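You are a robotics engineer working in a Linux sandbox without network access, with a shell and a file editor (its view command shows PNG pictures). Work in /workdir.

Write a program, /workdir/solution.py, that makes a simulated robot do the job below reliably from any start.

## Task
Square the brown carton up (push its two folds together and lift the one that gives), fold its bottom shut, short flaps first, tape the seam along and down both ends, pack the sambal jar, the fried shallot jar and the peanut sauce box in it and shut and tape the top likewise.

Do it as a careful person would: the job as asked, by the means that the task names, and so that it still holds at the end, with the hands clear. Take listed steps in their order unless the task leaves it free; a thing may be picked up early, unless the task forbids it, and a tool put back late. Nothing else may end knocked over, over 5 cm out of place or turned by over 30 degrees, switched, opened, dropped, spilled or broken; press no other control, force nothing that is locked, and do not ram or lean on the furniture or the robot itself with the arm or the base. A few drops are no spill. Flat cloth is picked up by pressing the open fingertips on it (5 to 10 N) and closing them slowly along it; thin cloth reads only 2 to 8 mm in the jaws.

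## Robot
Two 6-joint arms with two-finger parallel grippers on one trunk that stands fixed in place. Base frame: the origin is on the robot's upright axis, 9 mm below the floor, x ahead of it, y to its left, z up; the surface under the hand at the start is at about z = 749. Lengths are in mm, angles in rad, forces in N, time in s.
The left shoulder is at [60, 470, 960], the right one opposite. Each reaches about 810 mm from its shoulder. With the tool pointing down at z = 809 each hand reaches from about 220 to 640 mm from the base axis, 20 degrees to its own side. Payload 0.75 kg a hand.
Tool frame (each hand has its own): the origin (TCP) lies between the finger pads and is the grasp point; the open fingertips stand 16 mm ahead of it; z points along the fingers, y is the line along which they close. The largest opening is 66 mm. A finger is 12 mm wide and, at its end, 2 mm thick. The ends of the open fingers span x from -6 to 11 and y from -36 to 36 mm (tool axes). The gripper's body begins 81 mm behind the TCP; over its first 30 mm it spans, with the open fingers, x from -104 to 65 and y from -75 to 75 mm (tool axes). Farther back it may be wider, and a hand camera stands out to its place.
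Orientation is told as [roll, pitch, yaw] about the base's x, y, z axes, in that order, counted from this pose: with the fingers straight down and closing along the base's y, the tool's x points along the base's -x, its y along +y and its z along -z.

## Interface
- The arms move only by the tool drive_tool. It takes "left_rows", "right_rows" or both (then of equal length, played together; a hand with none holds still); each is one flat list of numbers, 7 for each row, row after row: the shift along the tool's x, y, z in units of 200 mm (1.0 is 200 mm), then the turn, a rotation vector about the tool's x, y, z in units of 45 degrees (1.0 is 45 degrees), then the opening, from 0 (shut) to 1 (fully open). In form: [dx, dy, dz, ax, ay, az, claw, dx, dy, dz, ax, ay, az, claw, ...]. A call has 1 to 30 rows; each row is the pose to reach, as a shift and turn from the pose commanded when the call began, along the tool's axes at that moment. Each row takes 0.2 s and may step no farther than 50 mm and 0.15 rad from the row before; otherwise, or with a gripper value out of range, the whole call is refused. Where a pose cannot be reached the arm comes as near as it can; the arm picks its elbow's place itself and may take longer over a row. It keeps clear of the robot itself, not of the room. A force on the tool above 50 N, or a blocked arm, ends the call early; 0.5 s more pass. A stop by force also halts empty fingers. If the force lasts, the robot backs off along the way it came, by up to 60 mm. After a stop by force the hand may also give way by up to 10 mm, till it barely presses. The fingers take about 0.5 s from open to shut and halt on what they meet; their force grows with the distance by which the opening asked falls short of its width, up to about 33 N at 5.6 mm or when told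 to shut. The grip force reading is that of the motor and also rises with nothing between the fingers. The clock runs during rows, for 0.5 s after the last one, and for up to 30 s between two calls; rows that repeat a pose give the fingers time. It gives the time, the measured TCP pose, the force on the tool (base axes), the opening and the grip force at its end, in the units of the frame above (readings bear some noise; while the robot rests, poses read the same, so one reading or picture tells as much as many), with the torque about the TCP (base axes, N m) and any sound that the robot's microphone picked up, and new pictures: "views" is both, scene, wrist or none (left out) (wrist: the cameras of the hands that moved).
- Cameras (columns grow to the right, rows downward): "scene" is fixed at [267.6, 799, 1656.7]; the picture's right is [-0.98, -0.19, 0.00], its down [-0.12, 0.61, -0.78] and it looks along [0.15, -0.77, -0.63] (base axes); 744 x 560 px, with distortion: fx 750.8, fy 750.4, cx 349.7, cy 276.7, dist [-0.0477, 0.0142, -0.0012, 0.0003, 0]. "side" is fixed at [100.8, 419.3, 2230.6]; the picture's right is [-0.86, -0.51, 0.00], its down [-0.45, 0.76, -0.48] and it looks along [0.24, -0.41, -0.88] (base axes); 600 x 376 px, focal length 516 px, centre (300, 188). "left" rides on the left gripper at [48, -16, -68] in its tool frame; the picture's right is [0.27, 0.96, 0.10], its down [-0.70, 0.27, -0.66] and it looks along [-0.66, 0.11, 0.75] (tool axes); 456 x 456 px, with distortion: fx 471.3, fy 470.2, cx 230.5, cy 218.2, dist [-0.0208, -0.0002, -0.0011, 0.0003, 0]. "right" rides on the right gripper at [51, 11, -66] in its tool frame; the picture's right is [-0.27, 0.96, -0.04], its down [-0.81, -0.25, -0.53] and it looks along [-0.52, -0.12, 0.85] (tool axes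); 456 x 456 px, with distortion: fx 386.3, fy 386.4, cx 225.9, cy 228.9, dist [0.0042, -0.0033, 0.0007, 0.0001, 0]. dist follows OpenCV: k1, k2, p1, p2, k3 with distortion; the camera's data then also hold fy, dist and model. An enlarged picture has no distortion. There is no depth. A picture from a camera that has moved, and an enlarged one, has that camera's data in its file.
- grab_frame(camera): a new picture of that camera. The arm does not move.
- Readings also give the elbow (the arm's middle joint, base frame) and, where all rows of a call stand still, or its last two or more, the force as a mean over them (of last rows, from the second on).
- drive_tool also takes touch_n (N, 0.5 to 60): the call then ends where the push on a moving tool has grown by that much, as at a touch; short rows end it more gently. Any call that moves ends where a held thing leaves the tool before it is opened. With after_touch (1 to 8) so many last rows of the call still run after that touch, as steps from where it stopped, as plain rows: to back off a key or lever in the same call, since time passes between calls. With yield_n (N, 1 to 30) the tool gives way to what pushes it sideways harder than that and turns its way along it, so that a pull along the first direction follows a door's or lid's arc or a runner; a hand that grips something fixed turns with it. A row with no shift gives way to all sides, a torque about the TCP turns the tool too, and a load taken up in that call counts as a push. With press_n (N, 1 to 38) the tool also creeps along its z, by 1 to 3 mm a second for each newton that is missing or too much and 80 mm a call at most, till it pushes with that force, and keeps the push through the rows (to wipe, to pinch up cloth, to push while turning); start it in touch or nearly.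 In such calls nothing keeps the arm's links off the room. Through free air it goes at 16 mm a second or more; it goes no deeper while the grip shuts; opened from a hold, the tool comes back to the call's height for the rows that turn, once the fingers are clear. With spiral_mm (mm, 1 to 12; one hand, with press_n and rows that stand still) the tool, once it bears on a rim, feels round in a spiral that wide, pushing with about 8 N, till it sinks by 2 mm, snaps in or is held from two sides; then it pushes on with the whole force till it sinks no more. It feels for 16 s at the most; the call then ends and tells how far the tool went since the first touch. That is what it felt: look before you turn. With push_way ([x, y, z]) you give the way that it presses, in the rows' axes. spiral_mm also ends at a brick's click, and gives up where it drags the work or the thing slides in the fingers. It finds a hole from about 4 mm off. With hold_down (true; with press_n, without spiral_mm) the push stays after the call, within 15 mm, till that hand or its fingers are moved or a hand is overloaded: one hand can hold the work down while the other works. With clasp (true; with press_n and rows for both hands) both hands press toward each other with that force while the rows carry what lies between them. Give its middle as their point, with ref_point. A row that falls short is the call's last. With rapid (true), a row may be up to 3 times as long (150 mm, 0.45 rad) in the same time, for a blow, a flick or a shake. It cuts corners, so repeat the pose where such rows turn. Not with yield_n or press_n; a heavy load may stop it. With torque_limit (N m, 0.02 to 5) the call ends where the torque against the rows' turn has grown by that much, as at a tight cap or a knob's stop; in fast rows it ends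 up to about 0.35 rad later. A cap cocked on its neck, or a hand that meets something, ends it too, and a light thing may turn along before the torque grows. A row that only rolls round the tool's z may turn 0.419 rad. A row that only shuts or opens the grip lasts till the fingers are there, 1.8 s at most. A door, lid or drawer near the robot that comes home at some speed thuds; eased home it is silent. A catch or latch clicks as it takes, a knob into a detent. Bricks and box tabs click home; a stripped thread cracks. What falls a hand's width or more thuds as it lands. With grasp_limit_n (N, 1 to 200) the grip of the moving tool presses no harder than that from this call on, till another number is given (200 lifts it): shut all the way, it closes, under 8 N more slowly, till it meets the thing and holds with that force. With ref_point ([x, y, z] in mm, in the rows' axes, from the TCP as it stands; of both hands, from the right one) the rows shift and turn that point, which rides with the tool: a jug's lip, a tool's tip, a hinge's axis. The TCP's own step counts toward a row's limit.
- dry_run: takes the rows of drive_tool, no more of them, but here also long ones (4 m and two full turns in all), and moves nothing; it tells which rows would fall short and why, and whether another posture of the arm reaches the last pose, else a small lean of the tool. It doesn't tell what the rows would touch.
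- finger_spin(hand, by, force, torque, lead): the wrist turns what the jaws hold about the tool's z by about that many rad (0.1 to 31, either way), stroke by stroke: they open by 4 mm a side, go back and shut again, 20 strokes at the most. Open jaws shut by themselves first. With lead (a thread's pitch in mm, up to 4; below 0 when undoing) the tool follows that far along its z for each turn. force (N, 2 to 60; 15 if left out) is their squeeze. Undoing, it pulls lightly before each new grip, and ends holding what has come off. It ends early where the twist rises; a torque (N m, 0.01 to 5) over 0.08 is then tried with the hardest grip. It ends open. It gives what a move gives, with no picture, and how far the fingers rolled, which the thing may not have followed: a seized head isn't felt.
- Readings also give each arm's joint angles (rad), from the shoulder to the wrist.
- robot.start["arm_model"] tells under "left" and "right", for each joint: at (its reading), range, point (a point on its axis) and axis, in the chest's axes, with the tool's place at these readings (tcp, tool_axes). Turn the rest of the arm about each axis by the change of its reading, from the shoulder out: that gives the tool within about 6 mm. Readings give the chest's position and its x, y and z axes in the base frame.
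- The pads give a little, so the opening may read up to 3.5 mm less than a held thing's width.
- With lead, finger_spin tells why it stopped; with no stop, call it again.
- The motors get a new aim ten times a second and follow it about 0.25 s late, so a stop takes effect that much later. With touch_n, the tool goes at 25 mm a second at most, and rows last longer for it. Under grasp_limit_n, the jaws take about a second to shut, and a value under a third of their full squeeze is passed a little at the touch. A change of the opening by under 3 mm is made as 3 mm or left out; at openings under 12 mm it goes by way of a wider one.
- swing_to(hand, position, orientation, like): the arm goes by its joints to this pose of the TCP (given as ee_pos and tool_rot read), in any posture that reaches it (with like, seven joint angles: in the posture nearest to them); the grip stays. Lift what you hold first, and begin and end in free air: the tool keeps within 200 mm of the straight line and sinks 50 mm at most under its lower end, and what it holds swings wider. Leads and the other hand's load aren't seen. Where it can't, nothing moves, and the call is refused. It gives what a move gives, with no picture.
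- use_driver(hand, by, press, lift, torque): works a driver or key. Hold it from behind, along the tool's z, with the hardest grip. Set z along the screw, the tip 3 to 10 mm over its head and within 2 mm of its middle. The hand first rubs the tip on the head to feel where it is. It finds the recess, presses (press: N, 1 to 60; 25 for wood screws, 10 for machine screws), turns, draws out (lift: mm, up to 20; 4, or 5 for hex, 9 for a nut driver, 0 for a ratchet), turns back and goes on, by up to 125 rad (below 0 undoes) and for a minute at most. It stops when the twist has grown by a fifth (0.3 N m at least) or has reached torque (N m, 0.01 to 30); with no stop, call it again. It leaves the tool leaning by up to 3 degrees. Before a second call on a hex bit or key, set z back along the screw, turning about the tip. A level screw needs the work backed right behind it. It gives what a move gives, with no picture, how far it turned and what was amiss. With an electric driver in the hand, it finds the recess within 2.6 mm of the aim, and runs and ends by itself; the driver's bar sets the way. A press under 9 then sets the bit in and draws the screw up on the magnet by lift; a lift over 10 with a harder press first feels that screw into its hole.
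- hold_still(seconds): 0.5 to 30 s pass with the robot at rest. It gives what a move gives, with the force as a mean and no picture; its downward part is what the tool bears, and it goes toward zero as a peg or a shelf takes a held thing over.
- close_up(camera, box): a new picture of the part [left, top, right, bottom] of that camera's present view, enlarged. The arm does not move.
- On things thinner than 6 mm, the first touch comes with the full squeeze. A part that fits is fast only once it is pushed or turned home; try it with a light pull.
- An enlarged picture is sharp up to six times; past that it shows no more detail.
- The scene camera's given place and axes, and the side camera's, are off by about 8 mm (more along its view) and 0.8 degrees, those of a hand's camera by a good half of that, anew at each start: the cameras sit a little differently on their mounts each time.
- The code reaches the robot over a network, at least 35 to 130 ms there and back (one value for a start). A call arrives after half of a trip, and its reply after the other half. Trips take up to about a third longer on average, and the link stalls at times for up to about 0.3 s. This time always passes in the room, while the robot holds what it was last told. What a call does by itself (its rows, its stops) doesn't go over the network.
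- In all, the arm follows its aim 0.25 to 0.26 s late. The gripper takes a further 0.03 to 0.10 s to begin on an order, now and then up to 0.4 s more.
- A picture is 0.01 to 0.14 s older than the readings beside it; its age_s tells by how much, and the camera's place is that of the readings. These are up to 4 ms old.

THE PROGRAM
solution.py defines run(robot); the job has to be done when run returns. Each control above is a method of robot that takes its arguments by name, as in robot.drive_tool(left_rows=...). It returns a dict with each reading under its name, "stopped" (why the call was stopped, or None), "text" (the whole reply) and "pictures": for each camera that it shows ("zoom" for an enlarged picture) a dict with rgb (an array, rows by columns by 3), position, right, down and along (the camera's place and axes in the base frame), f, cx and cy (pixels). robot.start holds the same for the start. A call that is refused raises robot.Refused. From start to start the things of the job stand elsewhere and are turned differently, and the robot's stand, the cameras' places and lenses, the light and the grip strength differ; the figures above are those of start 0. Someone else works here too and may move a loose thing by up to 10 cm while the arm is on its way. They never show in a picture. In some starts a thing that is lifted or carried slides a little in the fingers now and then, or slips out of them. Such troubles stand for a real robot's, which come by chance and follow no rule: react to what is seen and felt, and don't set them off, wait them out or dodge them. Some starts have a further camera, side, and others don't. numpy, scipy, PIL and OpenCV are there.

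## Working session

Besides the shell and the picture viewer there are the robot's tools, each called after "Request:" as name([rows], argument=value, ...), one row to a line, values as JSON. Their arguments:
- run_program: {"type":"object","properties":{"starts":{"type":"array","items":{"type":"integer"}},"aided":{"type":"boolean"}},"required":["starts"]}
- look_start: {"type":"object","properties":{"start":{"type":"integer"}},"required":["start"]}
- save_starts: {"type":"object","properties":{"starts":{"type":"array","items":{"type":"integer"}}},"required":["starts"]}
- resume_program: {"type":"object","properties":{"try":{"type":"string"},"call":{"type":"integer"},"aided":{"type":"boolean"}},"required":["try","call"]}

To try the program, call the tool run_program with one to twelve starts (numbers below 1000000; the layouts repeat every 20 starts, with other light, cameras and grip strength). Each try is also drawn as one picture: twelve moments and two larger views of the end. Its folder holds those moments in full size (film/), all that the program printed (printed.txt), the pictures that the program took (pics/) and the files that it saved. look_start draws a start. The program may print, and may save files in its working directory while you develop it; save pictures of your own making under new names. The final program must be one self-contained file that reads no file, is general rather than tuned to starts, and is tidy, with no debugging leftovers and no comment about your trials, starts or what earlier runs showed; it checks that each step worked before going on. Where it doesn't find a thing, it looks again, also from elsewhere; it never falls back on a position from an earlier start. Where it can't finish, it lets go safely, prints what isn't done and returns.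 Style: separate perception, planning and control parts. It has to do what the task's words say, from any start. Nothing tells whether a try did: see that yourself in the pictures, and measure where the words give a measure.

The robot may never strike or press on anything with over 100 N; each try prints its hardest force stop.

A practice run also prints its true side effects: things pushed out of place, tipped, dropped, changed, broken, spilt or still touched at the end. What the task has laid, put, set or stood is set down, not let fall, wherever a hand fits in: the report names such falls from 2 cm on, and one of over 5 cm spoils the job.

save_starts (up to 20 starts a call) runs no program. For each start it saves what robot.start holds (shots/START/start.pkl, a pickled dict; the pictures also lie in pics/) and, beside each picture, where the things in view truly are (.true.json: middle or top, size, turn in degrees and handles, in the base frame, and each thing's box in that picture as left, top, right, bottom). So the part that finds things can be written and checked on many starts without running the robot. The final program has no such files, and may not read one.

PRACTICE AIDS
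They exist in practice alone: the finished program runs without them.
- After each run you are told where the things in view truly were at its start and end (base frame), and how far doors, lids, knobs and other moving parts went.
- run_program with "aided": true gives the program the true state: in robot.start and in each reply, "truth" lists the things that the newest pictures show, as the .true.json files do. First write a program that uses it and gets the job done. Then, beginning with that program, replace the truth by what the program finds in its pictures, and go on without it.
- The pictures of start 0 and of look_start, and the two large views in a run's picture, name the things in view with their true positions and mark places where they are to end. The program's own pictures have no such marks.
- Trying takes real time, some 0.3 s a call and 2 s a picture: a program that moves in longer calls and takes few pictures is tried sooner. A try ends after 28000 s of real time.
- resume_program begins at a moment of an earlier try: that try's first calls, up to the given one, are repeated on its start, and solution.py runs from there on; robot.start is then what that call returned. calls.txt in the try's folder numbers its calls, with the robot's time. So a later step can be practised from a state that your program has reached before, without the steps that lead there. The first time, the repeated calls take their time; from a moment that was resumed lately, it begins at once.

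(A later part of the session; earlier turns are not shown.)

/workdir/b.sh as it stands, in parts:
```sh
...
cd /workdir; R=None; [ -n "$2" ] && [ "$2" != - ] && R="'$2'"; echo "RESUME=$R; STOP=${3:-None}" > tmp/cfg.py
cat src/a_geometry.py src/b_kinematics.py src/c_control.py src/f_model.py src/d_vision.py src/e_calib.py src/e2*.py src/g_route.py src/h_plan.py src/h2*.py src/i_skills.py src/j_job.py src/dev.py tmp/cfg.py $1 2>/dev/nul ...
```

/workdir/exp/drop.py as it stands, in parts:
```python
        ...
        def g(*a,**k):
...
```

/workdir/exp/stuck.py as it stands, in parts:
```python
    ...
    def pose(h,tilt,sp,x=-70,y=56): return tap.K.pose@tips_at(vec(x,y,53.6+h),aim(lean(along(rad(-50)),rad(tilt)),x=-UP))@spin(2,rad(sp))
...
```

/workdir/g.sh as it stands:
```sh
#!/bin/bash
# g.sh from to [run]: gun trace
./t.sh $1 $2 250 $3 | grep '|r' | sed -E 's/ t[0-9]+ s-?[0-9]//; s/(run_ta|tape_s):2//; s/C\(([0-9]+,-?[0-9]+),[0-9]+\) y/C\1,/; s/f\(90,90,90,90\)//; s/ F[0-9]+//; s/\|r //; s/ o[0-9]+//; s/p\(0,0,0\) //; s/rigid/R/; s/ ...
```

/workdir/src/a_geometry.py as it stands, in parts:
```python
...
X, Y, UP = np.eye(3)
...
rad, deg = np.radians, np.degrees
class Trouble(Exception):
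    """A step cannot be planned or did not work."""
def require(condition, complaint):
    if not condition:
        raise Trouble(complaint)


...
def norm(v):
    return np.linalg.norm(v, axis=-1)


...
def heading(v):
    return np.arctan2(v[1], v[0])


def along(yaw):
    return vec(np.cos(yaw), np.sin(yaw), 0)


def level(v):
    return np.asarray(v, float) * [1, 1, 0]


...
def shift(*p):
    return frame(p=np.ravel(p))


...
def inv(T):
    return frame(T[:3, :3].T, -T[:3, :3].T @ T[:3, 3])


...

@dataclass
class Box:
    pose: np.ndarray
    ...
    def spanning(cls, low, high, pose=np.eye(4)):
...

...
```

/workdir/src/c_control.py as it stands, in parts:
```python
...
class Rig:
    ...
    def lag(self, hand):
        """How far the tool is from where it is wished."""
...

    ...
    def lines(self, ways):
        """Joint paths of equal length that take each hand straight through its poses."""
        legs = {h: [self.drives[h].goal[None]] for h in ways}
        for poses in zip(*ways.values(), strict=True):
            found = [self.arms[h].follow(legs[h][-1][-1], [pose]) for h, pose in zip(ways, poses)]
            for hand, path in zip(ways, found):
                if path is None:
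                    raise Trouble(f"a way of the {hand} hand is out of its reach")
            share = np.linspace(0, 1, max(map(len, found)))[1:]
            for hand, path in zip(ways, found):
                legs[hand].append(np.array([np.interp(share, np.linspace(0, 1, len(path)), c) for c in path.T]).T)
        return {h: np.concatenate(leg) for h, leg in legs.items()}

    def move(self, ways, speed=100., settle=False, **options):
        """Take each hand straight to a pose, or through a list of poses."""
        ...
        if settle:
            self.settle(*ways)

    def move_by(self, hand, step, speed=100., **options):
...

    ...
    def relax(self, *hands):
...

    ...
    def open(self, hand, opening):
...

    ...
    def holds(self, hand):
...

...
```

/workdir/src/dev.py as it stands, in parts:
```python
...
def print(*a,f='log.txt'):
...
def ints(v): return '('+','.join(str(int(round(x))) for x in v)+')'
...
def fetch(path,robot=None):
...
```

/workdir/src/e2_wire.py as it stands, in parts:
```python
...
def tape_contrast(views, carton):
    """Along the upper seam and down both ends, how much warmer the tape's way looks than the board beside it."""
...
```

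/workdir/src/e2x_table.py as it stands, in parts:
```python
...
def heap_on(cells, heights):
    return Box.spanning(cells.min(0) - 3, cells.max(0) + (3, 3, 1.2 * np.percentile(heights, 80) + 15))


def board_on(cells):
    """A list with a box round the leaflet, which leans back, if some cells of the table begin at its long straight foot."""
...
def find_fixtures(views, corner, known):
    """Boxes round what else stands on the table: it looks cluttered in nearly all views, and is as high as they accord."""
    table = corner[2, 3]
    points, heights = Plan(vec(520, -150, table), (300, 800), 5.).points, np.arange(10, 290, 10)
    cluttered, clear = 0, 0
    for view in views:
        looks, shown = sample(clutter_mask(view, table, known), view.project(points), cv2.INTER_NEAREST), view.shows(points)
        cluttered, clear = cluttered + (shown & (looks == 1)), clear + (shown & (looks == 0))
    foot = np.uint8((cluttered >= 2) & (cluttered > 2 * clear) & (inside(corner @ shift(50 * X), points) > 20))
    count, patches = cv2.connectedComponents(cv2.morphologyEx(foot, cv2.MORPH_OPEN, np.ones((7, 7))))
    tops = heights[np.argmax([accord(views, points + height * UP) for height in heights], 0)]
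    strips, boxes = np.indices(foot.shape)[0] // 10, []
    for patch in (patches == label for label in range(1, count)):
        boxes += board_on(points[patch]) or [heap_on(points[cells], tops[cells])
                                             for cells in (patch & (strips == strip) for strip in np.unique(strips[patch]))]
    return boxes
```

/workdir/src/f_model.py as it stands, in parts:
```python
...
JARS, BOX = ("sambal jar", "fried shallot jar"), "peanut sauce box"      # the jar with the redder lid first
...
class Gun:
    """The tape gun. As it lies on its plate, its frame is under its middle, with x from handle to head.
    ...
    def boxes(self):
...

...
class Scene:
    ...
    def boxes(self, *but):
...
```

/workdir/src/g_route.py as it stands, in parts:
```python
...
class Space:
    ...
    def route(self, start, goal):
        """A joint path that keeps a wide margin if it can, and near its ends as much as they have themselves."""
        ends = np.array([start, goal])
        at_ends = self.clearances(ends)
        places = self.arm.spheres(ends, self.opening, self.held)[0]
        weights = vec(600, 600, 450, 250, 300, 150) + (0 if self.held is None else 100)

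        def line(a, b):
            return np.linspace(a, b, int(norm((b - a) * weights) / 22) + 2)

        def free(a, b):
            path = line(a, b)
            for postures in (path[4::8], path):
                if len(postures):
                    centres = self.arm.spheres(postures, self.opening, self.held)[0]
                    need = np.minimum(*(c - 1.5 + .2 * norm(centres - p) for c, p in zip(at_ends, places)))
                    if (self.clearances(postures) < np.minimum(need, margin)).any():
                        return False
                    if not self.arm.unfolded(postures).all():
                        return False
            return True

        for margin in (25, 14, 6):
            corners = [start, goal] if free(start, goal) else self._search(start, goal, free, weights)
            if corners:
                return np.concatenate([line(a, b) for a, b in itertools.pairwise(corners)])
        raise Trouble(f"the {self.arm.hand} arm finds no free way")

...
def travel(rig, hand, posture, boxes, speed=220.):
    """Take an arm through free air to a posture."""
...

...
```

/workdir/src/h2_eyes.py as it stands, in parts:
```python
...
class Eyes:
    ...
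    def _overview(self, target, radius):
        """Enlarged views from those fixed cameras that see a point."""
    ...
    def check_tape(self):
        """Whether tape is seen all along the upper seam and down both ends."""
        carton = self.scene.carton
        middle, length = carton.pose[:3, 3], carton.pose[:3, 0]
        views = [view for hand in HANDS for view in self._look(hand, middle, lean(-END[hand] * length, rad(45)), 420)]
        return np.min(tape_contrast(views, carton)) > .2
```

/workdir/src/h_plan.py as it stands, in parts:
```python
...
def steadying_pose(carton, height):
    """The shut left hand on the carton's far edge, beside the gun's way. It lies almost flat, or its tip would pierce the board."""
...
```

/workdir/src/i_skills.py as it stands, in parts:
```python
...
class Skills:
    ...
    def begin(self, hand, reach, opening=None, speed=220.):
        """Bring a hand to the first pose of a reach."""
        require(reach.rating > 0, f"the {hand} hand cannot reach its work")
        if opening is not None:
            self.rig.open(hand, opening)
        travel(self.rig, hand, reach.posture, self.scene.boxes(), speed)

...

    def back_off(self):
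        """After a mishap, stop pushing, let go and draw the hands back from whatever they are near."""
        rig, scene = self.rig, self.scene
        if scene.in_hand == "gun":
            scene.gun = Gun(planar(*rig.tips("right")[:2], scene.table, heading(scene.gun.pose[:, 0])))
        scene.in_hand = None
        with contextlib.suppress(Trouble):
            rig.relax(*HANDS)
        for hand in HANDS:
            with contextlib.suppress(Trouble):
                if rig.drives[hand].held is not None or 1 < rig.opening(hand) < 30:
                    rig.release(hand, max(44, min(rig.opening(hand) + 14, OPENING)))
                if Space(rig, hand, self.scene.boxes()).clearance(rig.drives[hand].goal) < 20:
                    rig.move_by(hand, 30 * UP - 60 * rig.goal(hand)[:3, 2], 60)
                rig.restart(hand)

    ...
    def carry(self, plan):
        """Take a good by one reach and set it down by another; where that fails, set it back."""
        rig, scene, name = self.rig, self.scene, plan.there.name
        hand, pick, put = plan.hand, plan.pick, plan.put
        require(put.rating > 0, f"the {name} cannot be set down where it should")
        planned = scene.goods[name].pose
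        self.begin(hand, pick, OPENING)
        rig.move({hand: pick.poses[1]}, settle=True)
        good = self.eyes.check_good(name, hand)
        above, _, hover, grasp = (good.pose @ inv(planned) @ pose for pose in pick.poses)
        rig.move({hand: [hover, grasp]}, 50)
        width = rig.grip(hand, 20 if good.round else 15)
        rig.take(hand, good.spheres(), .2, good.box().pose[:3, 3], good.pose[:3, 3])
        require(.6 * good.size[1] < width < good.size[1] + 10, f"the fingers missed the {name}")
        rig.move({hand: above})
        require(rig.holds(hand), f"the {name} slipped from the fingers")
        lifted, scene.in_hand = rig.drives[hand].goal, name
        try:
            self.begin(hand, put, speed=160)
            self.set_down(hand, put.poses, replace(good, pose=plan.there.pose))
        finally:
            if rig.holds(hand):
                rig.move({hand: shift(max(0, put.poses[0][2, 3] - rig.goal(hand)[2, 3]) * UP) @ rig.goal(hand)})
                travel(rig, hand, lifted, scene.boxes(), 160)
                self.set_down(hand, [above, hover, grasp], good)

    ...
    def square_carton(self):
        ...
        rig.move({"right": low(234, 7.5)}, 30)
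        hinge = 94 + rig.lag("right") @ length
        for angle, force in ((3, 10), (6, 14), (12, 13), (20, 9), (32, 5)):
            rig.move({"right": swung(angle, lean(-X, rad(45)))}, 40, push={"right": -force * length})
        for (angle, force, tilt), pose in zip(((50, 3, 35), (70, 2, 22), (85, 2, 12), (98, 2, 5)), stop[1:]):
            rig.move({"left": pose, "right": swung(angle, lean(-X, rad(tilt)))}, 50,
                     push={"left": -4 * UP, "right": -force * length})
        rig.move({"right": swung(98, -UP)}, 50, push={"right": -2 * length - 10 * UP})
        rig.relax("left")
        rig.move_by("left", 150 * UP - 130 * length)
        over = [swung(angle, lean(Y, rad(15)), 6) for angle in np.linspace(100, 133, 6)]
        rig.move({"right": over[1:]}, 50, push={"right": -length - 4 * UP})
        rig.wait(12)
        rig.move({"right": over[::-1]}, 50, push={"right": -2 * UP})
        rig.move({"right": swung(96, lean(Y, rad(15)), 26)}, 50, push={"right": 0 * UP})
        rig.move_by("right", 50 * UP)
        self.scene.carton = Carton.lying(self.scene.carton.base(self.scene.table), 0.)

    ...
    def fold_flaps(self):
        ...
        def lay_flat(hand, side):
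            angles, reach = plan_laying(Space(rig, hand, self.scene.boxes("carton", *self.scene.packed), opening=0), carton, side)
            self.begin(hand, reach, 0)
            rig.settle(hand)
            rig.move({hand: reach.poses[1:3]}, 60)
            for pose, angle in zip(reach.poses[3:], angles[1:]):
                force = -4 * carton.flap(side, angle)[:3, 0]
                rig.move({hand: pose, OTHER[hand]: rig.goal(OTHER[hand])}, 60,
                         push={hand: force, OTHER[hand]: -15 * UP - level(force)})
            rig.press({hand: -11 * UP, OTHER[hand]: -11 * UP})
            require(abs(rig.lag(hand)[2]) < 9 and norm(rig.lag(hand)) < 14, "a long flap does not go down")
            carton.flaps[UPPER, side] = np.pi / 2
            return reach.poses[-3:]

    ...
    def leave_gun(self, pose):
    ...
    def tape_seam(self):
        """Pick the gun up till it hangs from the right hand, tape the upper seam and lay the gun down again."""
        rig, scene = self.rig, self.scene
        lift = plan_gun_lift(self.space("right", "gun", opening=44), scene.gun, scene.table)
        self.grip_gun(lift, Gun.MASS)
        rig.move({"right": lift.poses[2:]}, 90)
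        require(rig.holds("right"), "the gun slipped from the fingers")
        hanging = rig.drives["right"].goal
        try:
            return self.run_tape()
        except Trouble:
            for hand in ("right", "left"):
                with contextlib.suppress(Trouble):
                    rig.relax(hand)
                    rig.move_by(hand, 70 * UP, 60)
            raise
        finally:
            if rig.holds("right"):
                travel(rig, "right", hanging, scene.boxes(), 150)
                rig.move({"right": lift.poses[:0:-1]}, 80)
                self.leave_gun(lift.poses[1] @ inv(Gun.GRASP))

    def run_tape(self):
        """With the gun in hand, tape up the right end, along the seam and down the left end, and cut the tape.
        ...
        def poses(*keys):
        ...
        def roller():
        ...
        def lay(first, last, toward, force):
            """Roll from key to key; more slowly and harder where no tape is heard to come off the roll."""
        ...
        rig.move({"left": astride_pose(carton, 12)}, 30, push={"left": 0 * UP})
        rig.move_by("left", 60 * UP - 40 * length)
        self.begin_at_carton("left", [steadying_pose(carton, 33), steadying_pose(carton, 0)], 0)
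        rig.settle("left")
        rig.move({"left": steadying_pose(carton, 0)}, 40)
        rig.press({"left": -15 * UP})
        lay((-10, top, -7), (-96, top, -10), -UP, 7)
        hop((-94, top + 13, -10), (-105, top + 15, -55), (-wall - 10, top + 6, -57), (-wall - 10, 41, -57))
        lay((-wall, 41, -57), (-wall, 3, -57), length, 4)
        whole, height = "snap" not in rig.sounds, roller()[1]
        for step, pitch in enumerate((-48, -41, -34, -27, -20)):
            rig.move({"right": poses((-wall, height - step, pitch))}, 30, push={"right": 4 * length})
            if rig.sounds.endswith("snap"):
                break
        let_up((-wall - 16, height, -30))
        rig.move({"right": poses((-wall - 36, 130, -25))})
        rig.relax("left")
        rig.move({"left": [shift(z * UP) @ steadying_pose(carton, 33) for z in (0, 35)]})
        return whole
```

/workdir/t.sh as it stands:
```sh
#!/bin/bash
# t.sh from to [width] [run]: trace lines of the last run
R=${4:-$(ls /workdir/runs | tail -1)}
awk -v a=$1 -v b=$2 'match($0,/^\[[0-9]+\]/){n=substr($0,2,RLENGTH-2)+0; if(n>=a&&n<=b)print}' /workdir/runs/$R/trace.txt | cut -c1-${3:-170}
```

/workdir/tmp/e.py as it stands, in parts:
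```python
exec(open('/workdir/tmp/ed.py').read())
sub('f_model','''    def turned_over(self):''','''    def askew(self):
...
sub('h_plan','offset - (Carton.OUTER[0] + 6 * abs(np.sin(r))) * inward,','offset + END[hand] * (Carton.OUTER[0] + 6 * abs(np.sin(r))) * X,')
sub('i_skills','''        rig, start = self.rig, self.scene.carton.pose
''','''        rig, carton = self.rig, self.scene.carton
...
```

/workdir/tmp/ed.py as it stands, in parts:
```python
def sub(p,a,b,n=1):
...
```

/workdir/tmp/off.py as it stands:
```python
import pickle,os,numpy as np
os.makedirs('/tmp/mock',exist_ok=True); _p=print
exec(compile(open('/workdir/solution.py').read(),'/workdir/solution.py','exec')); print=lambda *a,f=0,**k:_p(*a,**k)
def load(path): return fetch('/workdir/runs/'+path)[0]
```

View /workdir/tmp/v.png

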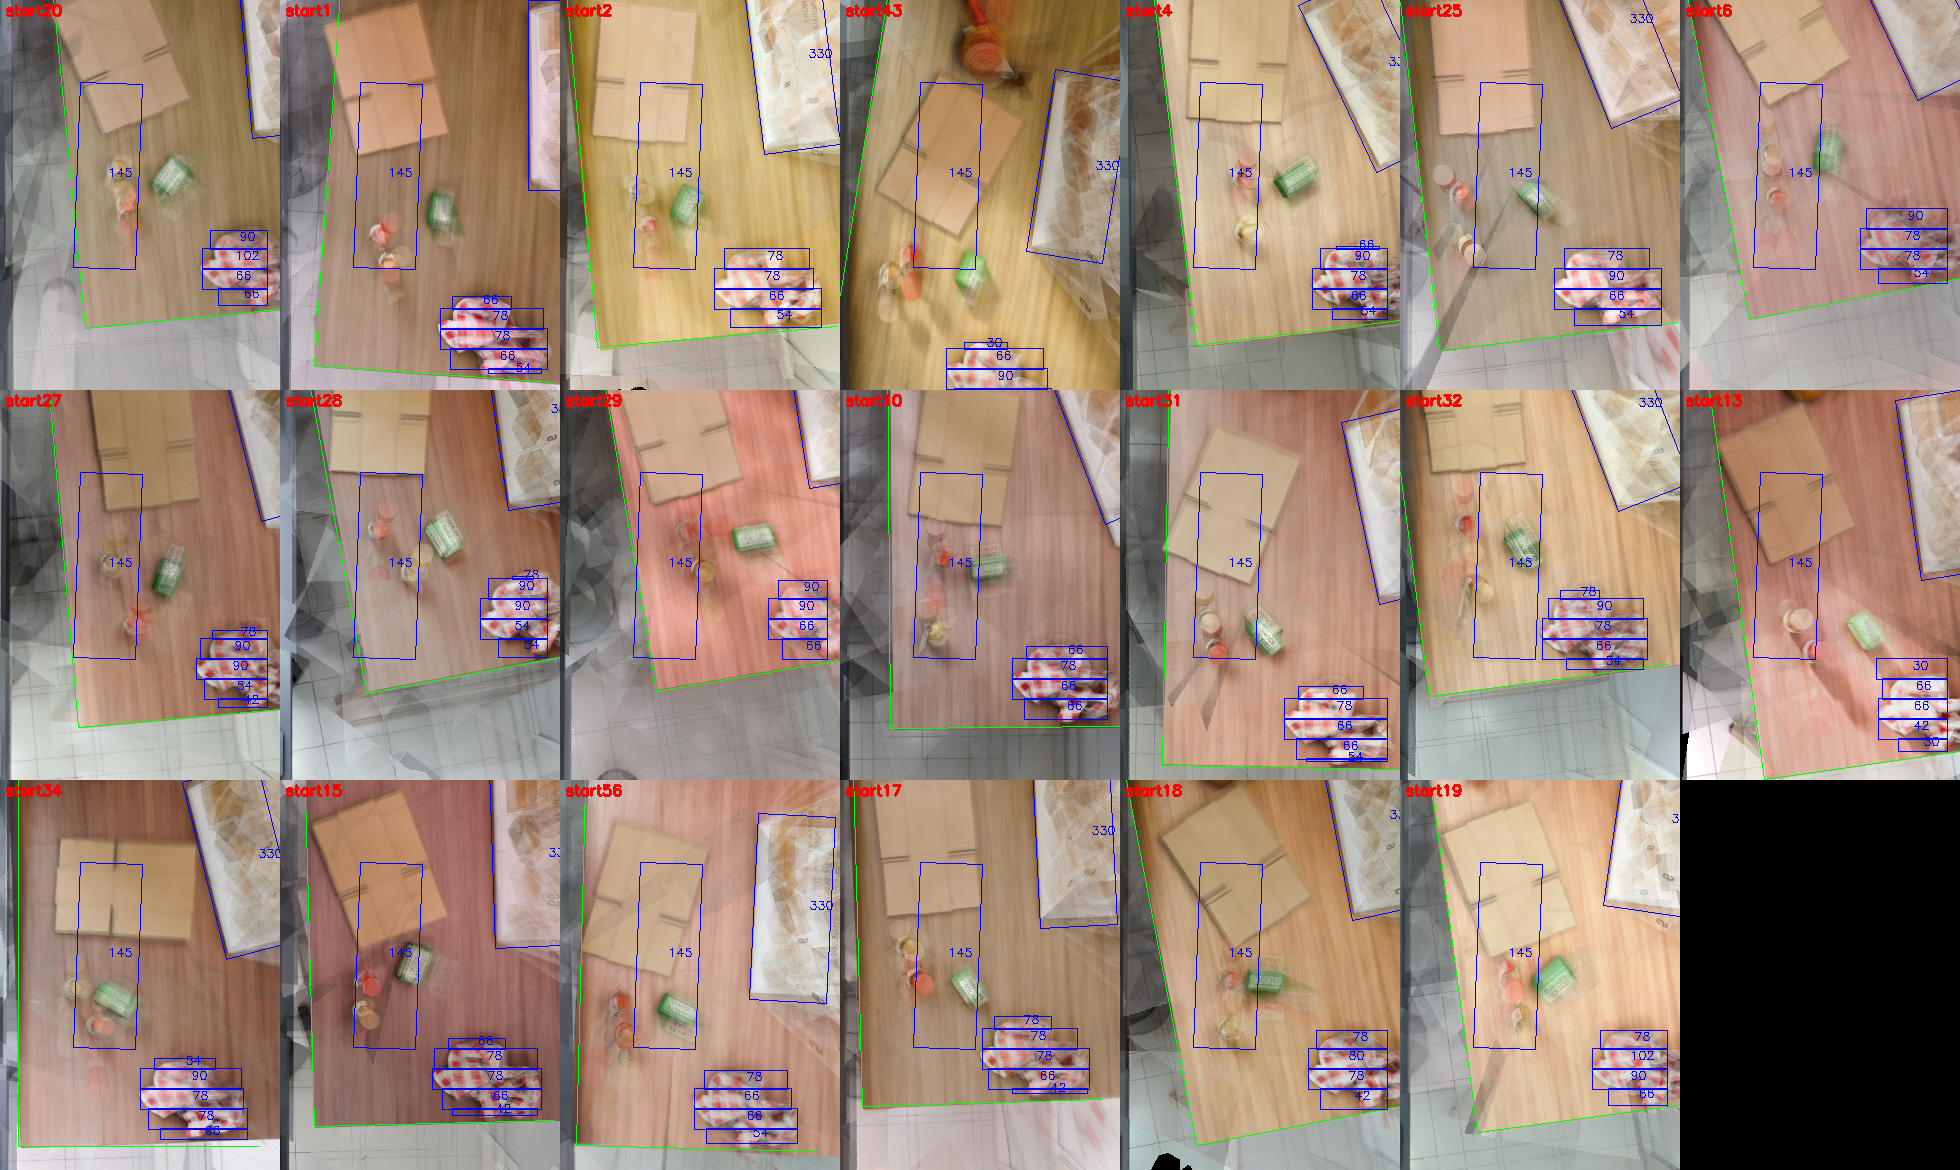

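```bash
cd /workdir; ./t.sh 232 254 200 070_start17 | sed -E 's/ t0//'; ./t.sh 246 255 200 070_start31| sed -E 's/ t0//'
```

```text
[233] fold_f:2500 C(424,12,857) y-87 s0 f(1,0,1,0) |l e(2,2,-1) p(0,0,0) o66 |r e(1,-2,1) p(0,0,0) o66 
[234] fold_f:2501 C(424,12,857) y-87 s0 f(20,0,20,0) |l e(0,-1,-1) p(0,-3,-1) o66 |r e(-2,2,1) p(0,3,-1) o66 
[235] fold_f:2502 C(424,12,857) y-86 s0 f(46,0,44,0) |l e(0,-1,2) p(0,-3,-4) o66 |r e(-1,2,3) p(0,3,-4) o66 
[236] fold_f:2503 C(422,12,857) y-87 s0 f(99,0,99,0) |l e(1,1,-2) p(0,1,-9) o66 |r e(0,1,-1) p(0,-1,-9) o66 
[237] fold_f:2505 C(422,12,857) y-87 s0 f(94,5,95,0) |l e(-2,0,1) p(0,0,-10) o65 |r e(-2,1,2) p(0,0,-10) o66 
[238] fold_f:2506 C(406,15,857) y-84 s3 f(95,20,94,0) |l e(-3,-2,1) p(0,0,-11) o55 |r e(-1,2,1) p(0,0,-11) o55 
[239] fold_f:2507 C(401,15,857) y-85 s3 f(93,38,94,0) |l e(-4,-4,0) p(0,0,-11) o41 |r e(-2,4,2) p(0,0,-11) o42 
[240] fold_f:2509 C(400,15,857) y-85 s3 f(94,38,94,0) |r e(-3,4,1) p(0,0,-15) o42 
[241] fold_f:2510 C(400,15,857) y-85 s3 f(93,38,94,0) |l e(-5,-3,1) p(0,0,-5) o60 
[242] fold_f:2510 C(400,15,857) y-85 s3 f(93,38,82,0) |l e(-2,0,-1) p(0,0,0) o60 
[243] fold_f:2510 C(400,15,857) y-85 s3 f(93,38,82,0) |l e(-1,0,0) p(0,0,0) o60 
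[244] fold_f:2511 C(400,15,857) y-85 s3 f(93,38,82,0) |l e(0,0,1) p(0,0,0) o0 
[245] fold_f:2511 C(400,15,857) y-85 s3 f(93,38,82,0) |l e(0,0,-1) p(0,0,0) o0 
[246] fold_f:2511 C(399,11,857) y-83 s2 f(93,37,82,5) |l e(-14,-9,3) p(0,0,0) o0 
[247] fold_f:2511 C(402,9,857) y-85 s1 f(95,39,84,21) |l e(-11,-8,0) p(4,0,-1) o0 |r e(-1,1,1) p(-4,0,-15) o42 
[248] fold_f:2511 C(403,7,857) y-86 s0 f(96,40,85,33) |l e(-13,-8,-1) p(3,0,-2) o0 |r e(-2,1,0) p(-3,0,-15) o42 
[249] fold_f:2511 C(404,7,857) y-86 s0 f(96,41,86,46) |l e(-15,-9,-1) p(3,0,-3) o0 |r e(-1,1,0) p(-3,0,-15) o42 
[250] fold_f:2511 C(406,6,857) y-86 s-0 f(96,42,87,61) |l e(-16,-9,-1) p(2,0,-3) o0 |r e(-1,1,0) p(-2,0,-15) o42 
[251] fold_f:2511 C(407,6,857) y-86 s-0 f(96,42,88,75) |l e(-16,-10,0) p(1,0,-4) o0 |r e(0,0,0) p(-1,0,-15) o42 
[252] fold_f:2511 C(407,6,857) y-87 s-0 f(96,42,90,90) |l e(-17,-10,1) p(0,0,-4) o0 |r e(0,0,0) p(0,0,-15) o42 
[253] fold_f:2511 C(408,5,857) y-87 s-0 f(96,42,90,90) |l e(-16,-9,1) p(0,0,-11) o0 |r e(1,-1,0) p(0,0,-11) o42 
[254] back_o:2307 C(409,6,857) y-87 s0 f(91,39,90,90) |l e(-16,-10,1) p(0,0,0) o0 |r e(3,-2,3) p(0,0,0) o41 
[246] fold_f:2511 C(404,8,867) y-90 s-1 f(96,43,88,0) |l e(0,1,0) p(0,0,0) o0 
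[247] fold_f:2511 C(404,7,867) y-89 s-0 f(97,43,86,7) |l e(-9,-5,3) p(0,0,0) o0 
[248] fold_f:2511 C(404,9,867) y-89 s0 f(97,42,85,23) |l e(-6,-3,0) p(4,0,-1) o0 |r e(-3,1,0) p(-4,0,-15) o42 
[249] fold_f:2511 C(404,9,867) y-89 s0 f(97,42,86,35) |l e(-9,-3,-2) p(3,0,-2) o0 |r e(-3,1,0) p(-3,0,-15) o42 
[250] fold_f:2511 C(406,8,867) y-89 s0 f(97,43,86,48) |l e(-11,-5,-2) p(3,0,-3) o0 |r e(-2,0,0) p(-3,0,-15) o42 
[251] fold_f:2511 C(406,7,867) y-89 s-0 f(97,43,87,61) |l e(-13,-6,0) p(2,0,-3) o0 |r e(-2,0,0) p(-2,0,-15) o42 
[252] fold_f:2511 C(407,5,867) y-89 s-1 f(97,43,88,75) |l e(-14,-8,1) p(1,0,-4) o0 |r e(-1,-1,0) p(-1,0,-15) o42 
[253] fold_f:2511 C(408,5,867) y-89 s-1 f(97,43,90,90) |l e(-14,-8,2) p(0,0,-4) o0 |r e(0,-2,0) p(0,0,-15) o42 
[254] fold_f:2511 C(409,5,867) y-90 s-0 f(96,42,90,90) |l e(-14,-8,1) p(0,0,-11) o0 |r e(1,-2,0) p(0,0,-11) o42 
[255] back_o:2307 C(410,5,867) y-90 s0 f(90,38,90,89) |l e(-11,-9,3) p(0,0,0) o0 |r e(3,-2,5) p(0,0,0) o40 
```

```bash
cd /workdir; ./g.sh 648 696 070_start13 | grep -E "rip|snap| 6(66|68|75|77) "; echo; ./g.sh 680 726 070_start6 | grep -E "rip|snap| 6(66|68|75|77) "; cat tmp/a3.py; grep -n "def tape_contrast" -A32 src/e2_wire.py
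```

```text
[649] 666 C420,-59,-65  e(0,-3,0) tw0 R(114,-5,6) T(116,-1,8) tw(-1,0) 
[650] 666 C420,-59,-65  e(-2,0,-1) p(-2,4,0) tw-0 R(110,-5,6) T(114,0,6) tw(0,0) rip
[651] 666 C420,-59,-65  e(-2,2,-3) p(-2,4,0) tw-0 R(106,-6,23) T(114,-2,24) tw(1,0) rip
[652] 666 C420,-59,-65  e(-4,2,-3) p(-2,4,0) tw-2 R(103,-8,36) T(114,-3,37) tw(2,0) rip
[657] 668 C420,-59,-65  e(0,1,2) tw0 R(87,-2,63) T(90,3,64) tw(0,0) 
[658] 668 C420,-59,-65  e(0,0,0) p(0,0,-7) tw0 R(88,-3,62) T(93,2,61) tw(0,0) rip
[659] 668 C420,-59,-65  e(2,-2,0) p(0,0,-7) tw0 R(72,-3,61) T(74,2,62) tw(-1,0) rip
[660] 668 C420,-59,-65  e(4,-2,0) p(0,0,-7) tw0 R(52,-2,62) T(54,3,63) tw(-1,0) rip
[661] 668 C420,-59,-65  e(4,-2,0) p(0,0,-7) tw0 R(32,-2,62) T(35,3,62) tw(0,0) rip
[662] 668 C420,-59,-65  e(3,-2,0) p(0,0,-7) tw0 R(12,-2,62) T(15,4,62) tw(-1,1) rip
[673] 675 C420,-59,-65  e(2,-2,0) p(0,0,-7) tw0 R(-10,-4,61) T(-8,1,62) tw(-1,0) rip
[674] 675 C420,-59,-65  e(2,-2,0) p(0,0,-7) tw0 R(-10,-4,61) T(-7,0,62) tw(0,0) 
[675] 675 C420,-59,-65  e(3,-2,0) p(0,0,-7) tw0 R(-30,-3,62) T(-25,2,62) tw(0,0) rip
[676] 675 C420,-59,-65  e(3,-2,1) p(0,0,-7) tw0 R(-50,-3,62) T(-46,1,62) tw(0,0) rip
[677] 675 C420,-59,-65  e(3,-2,0) p(0,0,-7) tw0 R(-70,-3,61) T(-66,2,61) tw(0,0) rip
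[678] 675 C420,-59,-65  e(4,-2,0) p(0,0,-7) tw0 R(-89,-2,62) T(-84,4,62) tw(0,0) rip
[683] 677 C420,-59,-65  e(0,0,1) tw0 R(-120,-5,40) T(-116,1,39) tw(-1,0) 
[684] 677 C420,-59,-65  e(2,-1,2) p(2,-4,0) tw0 R(-117,-5,42) T(-116,1,38) tw(-2,0) rip
[685] 677 C420,-59,-65  e(2,-2,-1) p(2,-4,0) tw0 R(-114,-5,22) T(-116,-1,16) tw(-3,-1) rip
[686] 677 C420,-59,-65  e(3,-1,0) p(2,-4,0) tw0 R(-114,-4,5) T(-116,1,-1) tw(-3,0) rip, snap, rip
[687] 680 C420,-59,-65  e(5,-3,0) p(2,-4,0) tw2 R(-111,-4,8) T(-116,2,0) tw(-4,0) snap, rip
[688] 680 C420,-59,-65  e(3,0,-1) p(2,-4,0) tw2 R(-110,-4,8) T(-116,3,1) tw(-4,0) snap, rip, snap

[686] 666 C409,-63,-65  e(0,0,-3) tw0 R(113,7,7) T(115,0,4) tw(0,-1) 
[687] 666 C409,-63,-65  e(-1,2,-4) p(-2,4,0) tw-0 R(110,7,7) T(115,-2,4) tw(0,-1) rip
[688] 666 C409,-63,-65  e(-3,3,-3) p(-2,4,0) tw-1 R(106,5,28) T(114,-3,25) tw(1,-1) rip
[689] 666 C409,-63,-65  e(-3,2,-4) p(-2,4,0) tw-1 R(106,5,40) T(113,-2,37) tw(1,0) rip
[693] 668 C409,-63,-65  e(0,2,1) tw0 R(89,9,66) T(93,2,63) tw(0,0) 
[694] 668 C409,-63,-65  e(0,2,1) p(0,0,-7) tw0 R(89,10,66) T(93,2,62) tw(0,0) rip
[695] 668 C409,-63,-65  e(3,-3,0) p(0,0,-7) tw0 R(74,9,66) T(78,1,63) tw(0,-1) rip
[696] 668 C409,-63,-65  e(3,-2,0) p(0,0,-7) tw0 R(52,11,66) T(58,4,62) tw(1,0) rip
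[697] 668 C409,-63,-65  e(3,-2,0) p(0,0,-7) tw0 R(33,10,65) T(37,4,63) tw(0,0) rip
[698] 668 C409,-63,-65  e(3,-1,0) p(0,0,-7) tw0 R(12,10,65) T(16,3,62) tw(0,-1) rip
[705] 675 C408,-62,-64  e(3,-2,0) p(0,0,-7) tw0 R(-6,9,65) T(-3,3,62) tw(0,-1) rip
[706] 675 C408,-62,-64  e(3,-2,0) p(0,0,-7) tw0 R(-7,9,65) T(-3,2,62) tw(0,-1) 
[707] 675 C408,-62,-64  e(3,-2,0) p(0,0,-7) tw0 R(-26,10,65) T(-23,4,62) tw(0,0) rip
[708] 675 C408,-62,-64  e(3,-1,0) p(0,0,-7) tw0 R(-47,10,65) T(-43,4,63) tw(0,-1) rip
[709] 675 C408,-62,-64  e(3,-1,0) p(0,0,-7) tw0 R(-66,10,65) T(-63,4,62) tw(0,0) rip
[710] 675 C408,-62,-64  e(3,-1,0) p(0,0,-7) tw0 R(-87,11,65) T(-84,4,62) tw(0,-1) rip
[711] 676 C408,-62,-64  e(0,0,-3) tw0 R(-94,7,76) T(-91,0,73) tw(0,-1) rip
[715] 677 C408,-62,-64  e(-4,2,1) tw0 R(-124,7,43) T(-117,0,37) tw(-1,-1) 
[716] 677 C409,-63,-64  e(-2,1,2) p(2,-4,0) tw0 R(-122,8,45) T(-116,1,37) tw(-2,-1) rip
[717] 677 C409,-63,-64  e(-1,0,1) p(2,-4,0) tw2 R(-119,8,26) T(-116,0,14) tw(-3,-1) rip
[718] 677 C410,-64,-64  e(-1,0,2) p(2,-4,0) tw3 R(-116,10,13) T(-117,4,-4) tw(-5,-1) rip, snap, rip
[720] 680 C410,-64,-64  e(-2,1,2) p(2,-4,0) tw4 R(-109,9,16) T(-116,4,-2) tw(-6,-1) snap
exec(open('/workdir/tmp/t2.py').read())
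d=fetch(sorted(glob.glob(f'/workdir/runs/{sys.argv[1]}/see*_carton.pkl'))[int(sys.argv[2]) if len(sys.argv)>2 else -1]); K=tcart(d)
W0=Wire.seen; Wire.seen=lambda s,*a:np.zeros(len(s.points),bool)
sheet([crop(v,[K],380) for v in d['views']],4); print(tape_contrast(d['views'],K).round(2).tolist())
305:def tape_contrast(views, carton):
306-    """Along the upper seam and down both ends, how much warmer the tape's way looks than the board beside it."""
307-    x, _, z = Carton.OUTER
308-    places = [(vec(along_seam, 0, z), UP) for along_seam in range(-90, 91, 20)]
309-    places += [(vec(end * x, 0, height), end * X) for end in (-1, 1) for height in (40, 24, 8)]
310-    points, normals = np.swapaxes(places, 0, 1)
311-    points, contrast = apply(carton.pose, points + np.multiply.outer([[-12, 12], [-42, 42]], Y)[:, :, None]), 0
312-    for view in views:
313-        tape, board = sample(view.tones(2) @ WARMTH, view.project(points)).mean(1)
314-        facing = (unit(view.eye - points[0, 0]) * (normals @ carton.pose[:3, :3].T)).sum(1) > .2
315-        contrast = np.maximum(contrast, (tape - board) * (facing & view.shows(points).all((0, 1))))
316-    return contrast
317-
318-
319-def find_near(sight, thing):
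320-    """A thing of known size and shape within a centimetre or so of where it is thought to be, or None."""
321-    rough = sight.candidates(thing, (15, 15), rad([-4, -2, 0, 2, 4]) if shows_turn(thing) else [0], 2, 2)
322-    doubt = vec(10, 10, .1 if shows_turn(thing) else 1e-4)
323-    return surest(sight, [sight.fit(lambda v: moved(there, *v), doubt, (4, 3, 2, 2)) for there in rough], .44)
```

```bash
cd /workdir; ls runs/070_start13/see*_carton.pkl | tail -6; python3 tmp/a3.py 070_start13 -4; ls runs/070_start13/pics | grep -E "^(70[0-9]|71[0-5])"; sed -n 708,716p runs/070_start13/calls.txt | cut -c1-100; ls runs/070_start13/pics | wc -l;  ls runs/070_start13/pics | tail -3
```

```text
runs/070_start13/see595_carton.pkl
runs/070_start13/see624_carton.pkl
runs/070_start13/see710_carton.pkl
runs/070_start13/see723_carton.pkl
runs/070_start13/see810_carton.pkl
runs/070_start13/see840_carton.pkl
[0.41999998688697815, 1.2200000286102295, 0.949999988079071, 0.2800000011920929, 0.23999999463558197, 0.27000001072883606, 0.27000001072883606, 0.27000001072883606, 0.3100000023841858, 0.5299999713897705, 1.4700000286102295, 1.4700000286102295, 1.4299999475479126, 0.6800000071525574, 0.8199999928474426, 0.7400000095367432]
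701_left.json
701_left.png
708 1339.8 s grab_frame
709 1340.0 s close_up
710 1340.1 s close_up
711 1346.6 s drive_tool
712 1346.7 s grab_frame
713 1349.2 s drive_tool
714 1349.3 s grab_frame
715 1350.5 s drive_tool
716 1351.3 s swing_to
392
912_zoom.png
913_zoom.json
913_zoom.png
```

View /workdir/tmp/v.png

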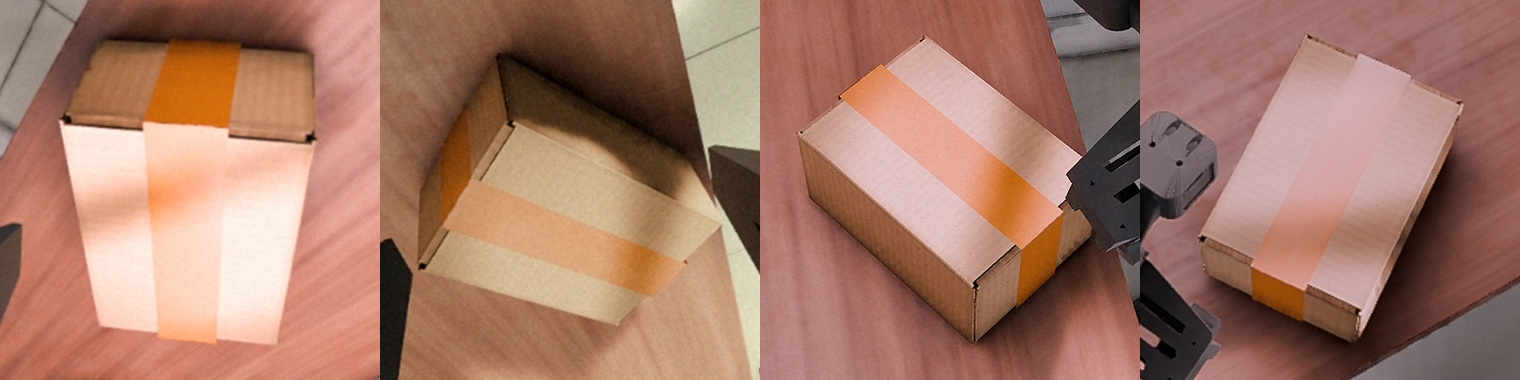

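```bash
cd /workdir; ./t.sh 102 107 200 070_start6 | sed -E 's/ C\(.*f\([0-9,]+\)//'; ./t.sh 137 139 200 070_start6 | sed -E 's/ C\(.*f\([0-9,]+\)//';  ./t.sh 168 176 200 070_start6 | sed -E 's/ C\(.*f\([0-9,]+\)//'; grep -E "box|near" runs/070_start6/see.txt | head -12; cat > tmp/k3.py <<'E'
exec(open('/workdir/tmp/t2.py').read())
for f in sorted(glob.glob('/workdir/runs/070_start6/see1*_near.pkl')):
    d=fetch(f); t=d['truth'][BOX]; g=d['more'][0]; print(f[-20:],t['centre'],t['yaw'],t['size'],t['foot_top_z'],getattr(g,'size',0),ints(g.pose[:3,3]),deg(heading(g.pose[:,0])))
E
python3 tmp/k3.py
```

```text
[102] carry:2325 |l e(1,-2,4) p(0,0,0) o66 
[103] carry:2325 |l e(1,-2,4) p(0,0,0) o66 
[105] carry:2328 |l e(12,-8,35) p(0,0,0) o65 
[106] carry:2329 |l e(8,-8,22) p(0,0,0) o0 
[107] back_o:2307 |l e(7,-9,22) p(0,0,0) o0 tw-0 F11 |r e(0,0,0) p(0,0,0) o66 
[138] carry:2328 |l e(11,-11,36) p(0,0,0) o65 
[139] carry:2329 |l e(6,-11,23) p(0,0,0) o0 
[168] carry:2329 |l e(1,-1,1) p(0,0,0) o53 
[169] carry:2332 |l e(-1,0,1) p(0,0,0) o53 tw0 F16 
[170] carry:2336 |l e(1,-1,1) p(0,0,0) o53 tw0 F16 
[172] carry:2336 |l e(-1,-3,0) p(0,0,0) o53 tw0 F16 
[173] set_do:2347 |l e(0,5,0) p(0,0,0) o53 tw-0 F16 
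[174] set_do:2347 |l e(1,-3,2) p(0,0,0) o53 tw0 F16 
[175] set_do:2347 |l e(0,1,-2) p(0,0,0) o53 tw0 F16 
[176] set_do:2347 |l e(-1,-1,0) p(0,0,0) o53 tw-0 F16 
  [59] find_box cillllrrr ndar 0.88 ['(-2,0)'] 2s
  [64] find_near l Good 0.83 ['(-3,-2)'] 0s
  [84] find_near l Good 0.80 ['(-2,0)'] 0s
  [104] find_near l Good 0.87 ['(-3,-1)'] 0s
  [123] find_box lci ndar 0.93 ['(-2,0)'] 0s
  [137] find_near l Good 0.84 ['(-3,-1)'] 0s
  [156] find_box lci ndar 0.93 ['(-2,1)'] 0s
  [166] find_near l Good 0.82 ['(-3,0)'] 0s
  [187] find_box li ndar 0.94 ['(-4,0)'] 0s
  [195] find_near rc Cart 0.73 ['e(2,0,0) y0 s-0 f(0,0,0,0)'] 0s
  [214] find_near lri Cart 0.69 ['e(-1,4,0) y0 s-0 f(0,0,0,0)'] 0s
  [252] find_near lrci Cart 0.79 ['e(-1,-1,0) y0 s-0 f(0,0,0,0)'] 0s
art6/see104_near.pkl [513.0, -50.0, 750.0] 99.0 [92.0, 54.0, 39.0] [731.0, 770.0] [90.7 53.4 39.2] (514,-46,732) 99.520873349934
art6/see137_near.pkl [510.0, -53.0, 750.0] 100.0 [92.0, 54.0, 39.0] [731.0, 770.0] [90.7 53.3 38.1] (510,-49,732) 99.92510308102028
art6/see166_near.pkl [503.0, -60.0, 751.0] 100.0 [92.0, 54.0, 39.0] [731.0, 770.0] [91.  53.5 37.8] (505,-56,732) 100.76330483515157
art6/see195_near.pkl [394.0, 296.0, 751.0] 168.0 [92.0, 54.0, 39.0] [731.0, 770.0] 0 (424,-300,805) -119.78545790188008
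```

```bash
cd /workdir; cp -r src old/src_ctx12a; cat tmp/ed.py; sed -n 1,60p src/a_geometry.py; cat > tmp/e1.py <<'E'
exec(open('/workdir/tmp/ed.py').read())
sub('i_skills','''        rig.move({hand: [hover, grasp]}, 50)
''','''        rig.move({hand: way_round(hover, grasp)}, 50)
''')
sub('h_plan','''@dataclass
class Carry:''','''def way_round(hover, grasp):
    """The last of the way down to a good. A rolled hand brings its lower finger to the good's side before the upper one passes."""
    upper = grasp[2, 1] * level(grasp[:3, 1])
    return [shift(-22 * upper) @ hover, *[shift(z * UP + far * upper) @ grasp for z, far in ((12, -22), (10, 14), (0, 14))]]


@dataclass
class Carry:''')
sub('i_skills','norm(rig.lag(hand)) < 14,','norm(rig.lag(hand)) < 25,')
sub('i_skills','''        require(reach.rating > 0, f"the {hand} hand cannot reach its work")
''','''        require(reach.rating > 0, f"the {hand} hand cannot reach its work", OutOfReach)
''')
sub('i_skills','''cannot be set down where it should")''','''cannot be set down where it should", OutOfReach)''')
sub('c_control','''                if path is None:
                    raise Trouble(f"a way of the {hand} hand is out of its reach")
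''','''                require(path is not None, f"a way of the {hand} hand is out of its reach", OutOfReach)
''')
sub('g_route','raise Trouble(f"the {self.arm.hand} arm finds no free way")','raise OutOfReach(f"the {self.arm.hand} arm finds no free way")')
sub('i_skills','''        try:
            return self.run_tape()
        except Trouble:
            for hand in ("right", "left"):
                with contextlib.suppress(Trouble):
                    rig.relax(hand)
                    rig.move_by(hand, 70 * UP, 60)
            raise
        finally:
            if rig.holds("right"):
                travel(rig, "right", hanging, scene.boxes(), 150)
                rig.move({"right": lift.poses[:0:-1]}, 80)
                self.leave_gun(lift.poses[1] @ inv(Gun.GRASP))
''','''        try:
            return self.run_tape()
        except Trouble:
            self.lift_off("right")
            raise
        finally:
            # The left hand holds the carton till the gun is away, or tape that is not cut would drag it along.
            if rig.holds("right"):
                travel(rig, "right", hanging, scene.boxes(), 150)
                rig.move({"right": lift.poses[:0:-1]}, 80)
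                self.leave_gun(lift.poses[1] @ inv(Gun.GRASP))
            self.lift_off("left")
''')
sub('i_skills','''    def back_off(self):''','''    def lift_off(self, hand):
        with contextlib.suppress(Trouble):
            self.rig.relax(hand)
            self.rig.move_by(hand, 70 * UP, 60)

    def back_off(self):''')
sub('i_skills','''        lay((-wall, 41, -57), (-wall, 3, -57), length, 4)
        whole, height = "snap" not in rig.sounds, roller()[1]
''','''        lay((-wall, 41, -57), (-wall, 21, -57), length, 4)
        whole = "snap" not in rig.sounds
        rig.move({"right": poses((-wall, 8, -57))}, 30)
        height = roller()[1]
''')
sub('i_skills','''        rig.relax("left")
        rig.move({"left": [shift(z * UP) @ steadying_pose(carton, 33) for z in (0, 35)]})
''','')
sub('h2_eyes','''        return np.min(tape_contrast(views, carton)) > .2''','''        return np.min(tape_contrast(views + self._overview(middle, 230), carton)) > .14''')
sub('e2x_table','''    return Box.spanning(cells.min(0) - 3, cells.max(0) + (3, 3, 1.2 * np.percentile(heights, 80) + 15))
''','''    """Two boxes round a slice of a heap: a low one, and a high one that begins a little farther back."""
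    top = 1.2 * np.percentile(heights, 80) + 15
    return [Box.spanning(cells.min(0) + (back, -3, 0), cells.max(0) + (back + 6, 3, share * top)) for back, share in ((-3, .6), (27, 1))]
''')
sub('e2x_table','''        boxes += board_on(points[patch]) or [heap_on(points[cells], tops[cells])
                                             for cells in (patch & (strips == strip) for strip in np.unique(strips[patch]))]
''','''        slices = [patch & (strips == strip) for strip in np.unique(strips[patch])]
        boxes += board_on(points[patch]) or [box for cells in slices for box in heap_on(points[cells], tops[cells])]
''')
E
python3 tmp/e1.py
```

```text
def sub(p,a,b,n=1):
    p='/workdir/src/'+p+'.py' if '/' not in p else p; s=open(p).read(); assert s.count(a)>=1,(p,a); open(p,'w').write(s.replace(a,b) if n==0 else s.replace(a,b,n))
def cut(p,a,b,new):
    p='/workdir/src/'+p+'.py'; s=open(p).read(); i=s.index(a); j=s.index(b,i) if b else len(s); open(p,'w').write(s[:i]+new+s[j:])
import collections
import contextlib
import copy
import functools
import itertools
from dataclasses import dataclass, field, replace

import cv2
import numpy as np
from scipy.spatial.transform import Rotation

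# ======================================================================================
# Geometry. Lengths are in mm, angles in rad, poses are 4 x 4 matrices in the base frame.
# ======================================================================================

X, Y, UP = np.eye(3)
HANDS = ("left", "right")
OTHER = {"left": "right", "right": "left"}
rad, deg = np.radians, np.degrees


class Trouble(Exception):
    """A step cannot be planned or did not work."""


def require(condition, complaint):
    if not condition:
        raise Trouble(complaint)


def vec(*values):
    return np.array(values, float)


def norm(v):
    return np.linalg.norm(v, axis=-1)


def unit(v):
    v = np.asarray(v, float)
    return v / np.maximum(norm(v), 1e-12)[..., None]


def wrap(angle, period=2 * np.pi):
    return (angle + period / 2) % period - period / 2


def heading(v):
    return np.arctan2(v[1], v[0])


def along(yaw):
    return vec(np.cos(yaw), np.sin(yaw), 0)


def level(v):
    return np.asarray(v, float) * [1, 1, 0]


def expm(rotvec):
```

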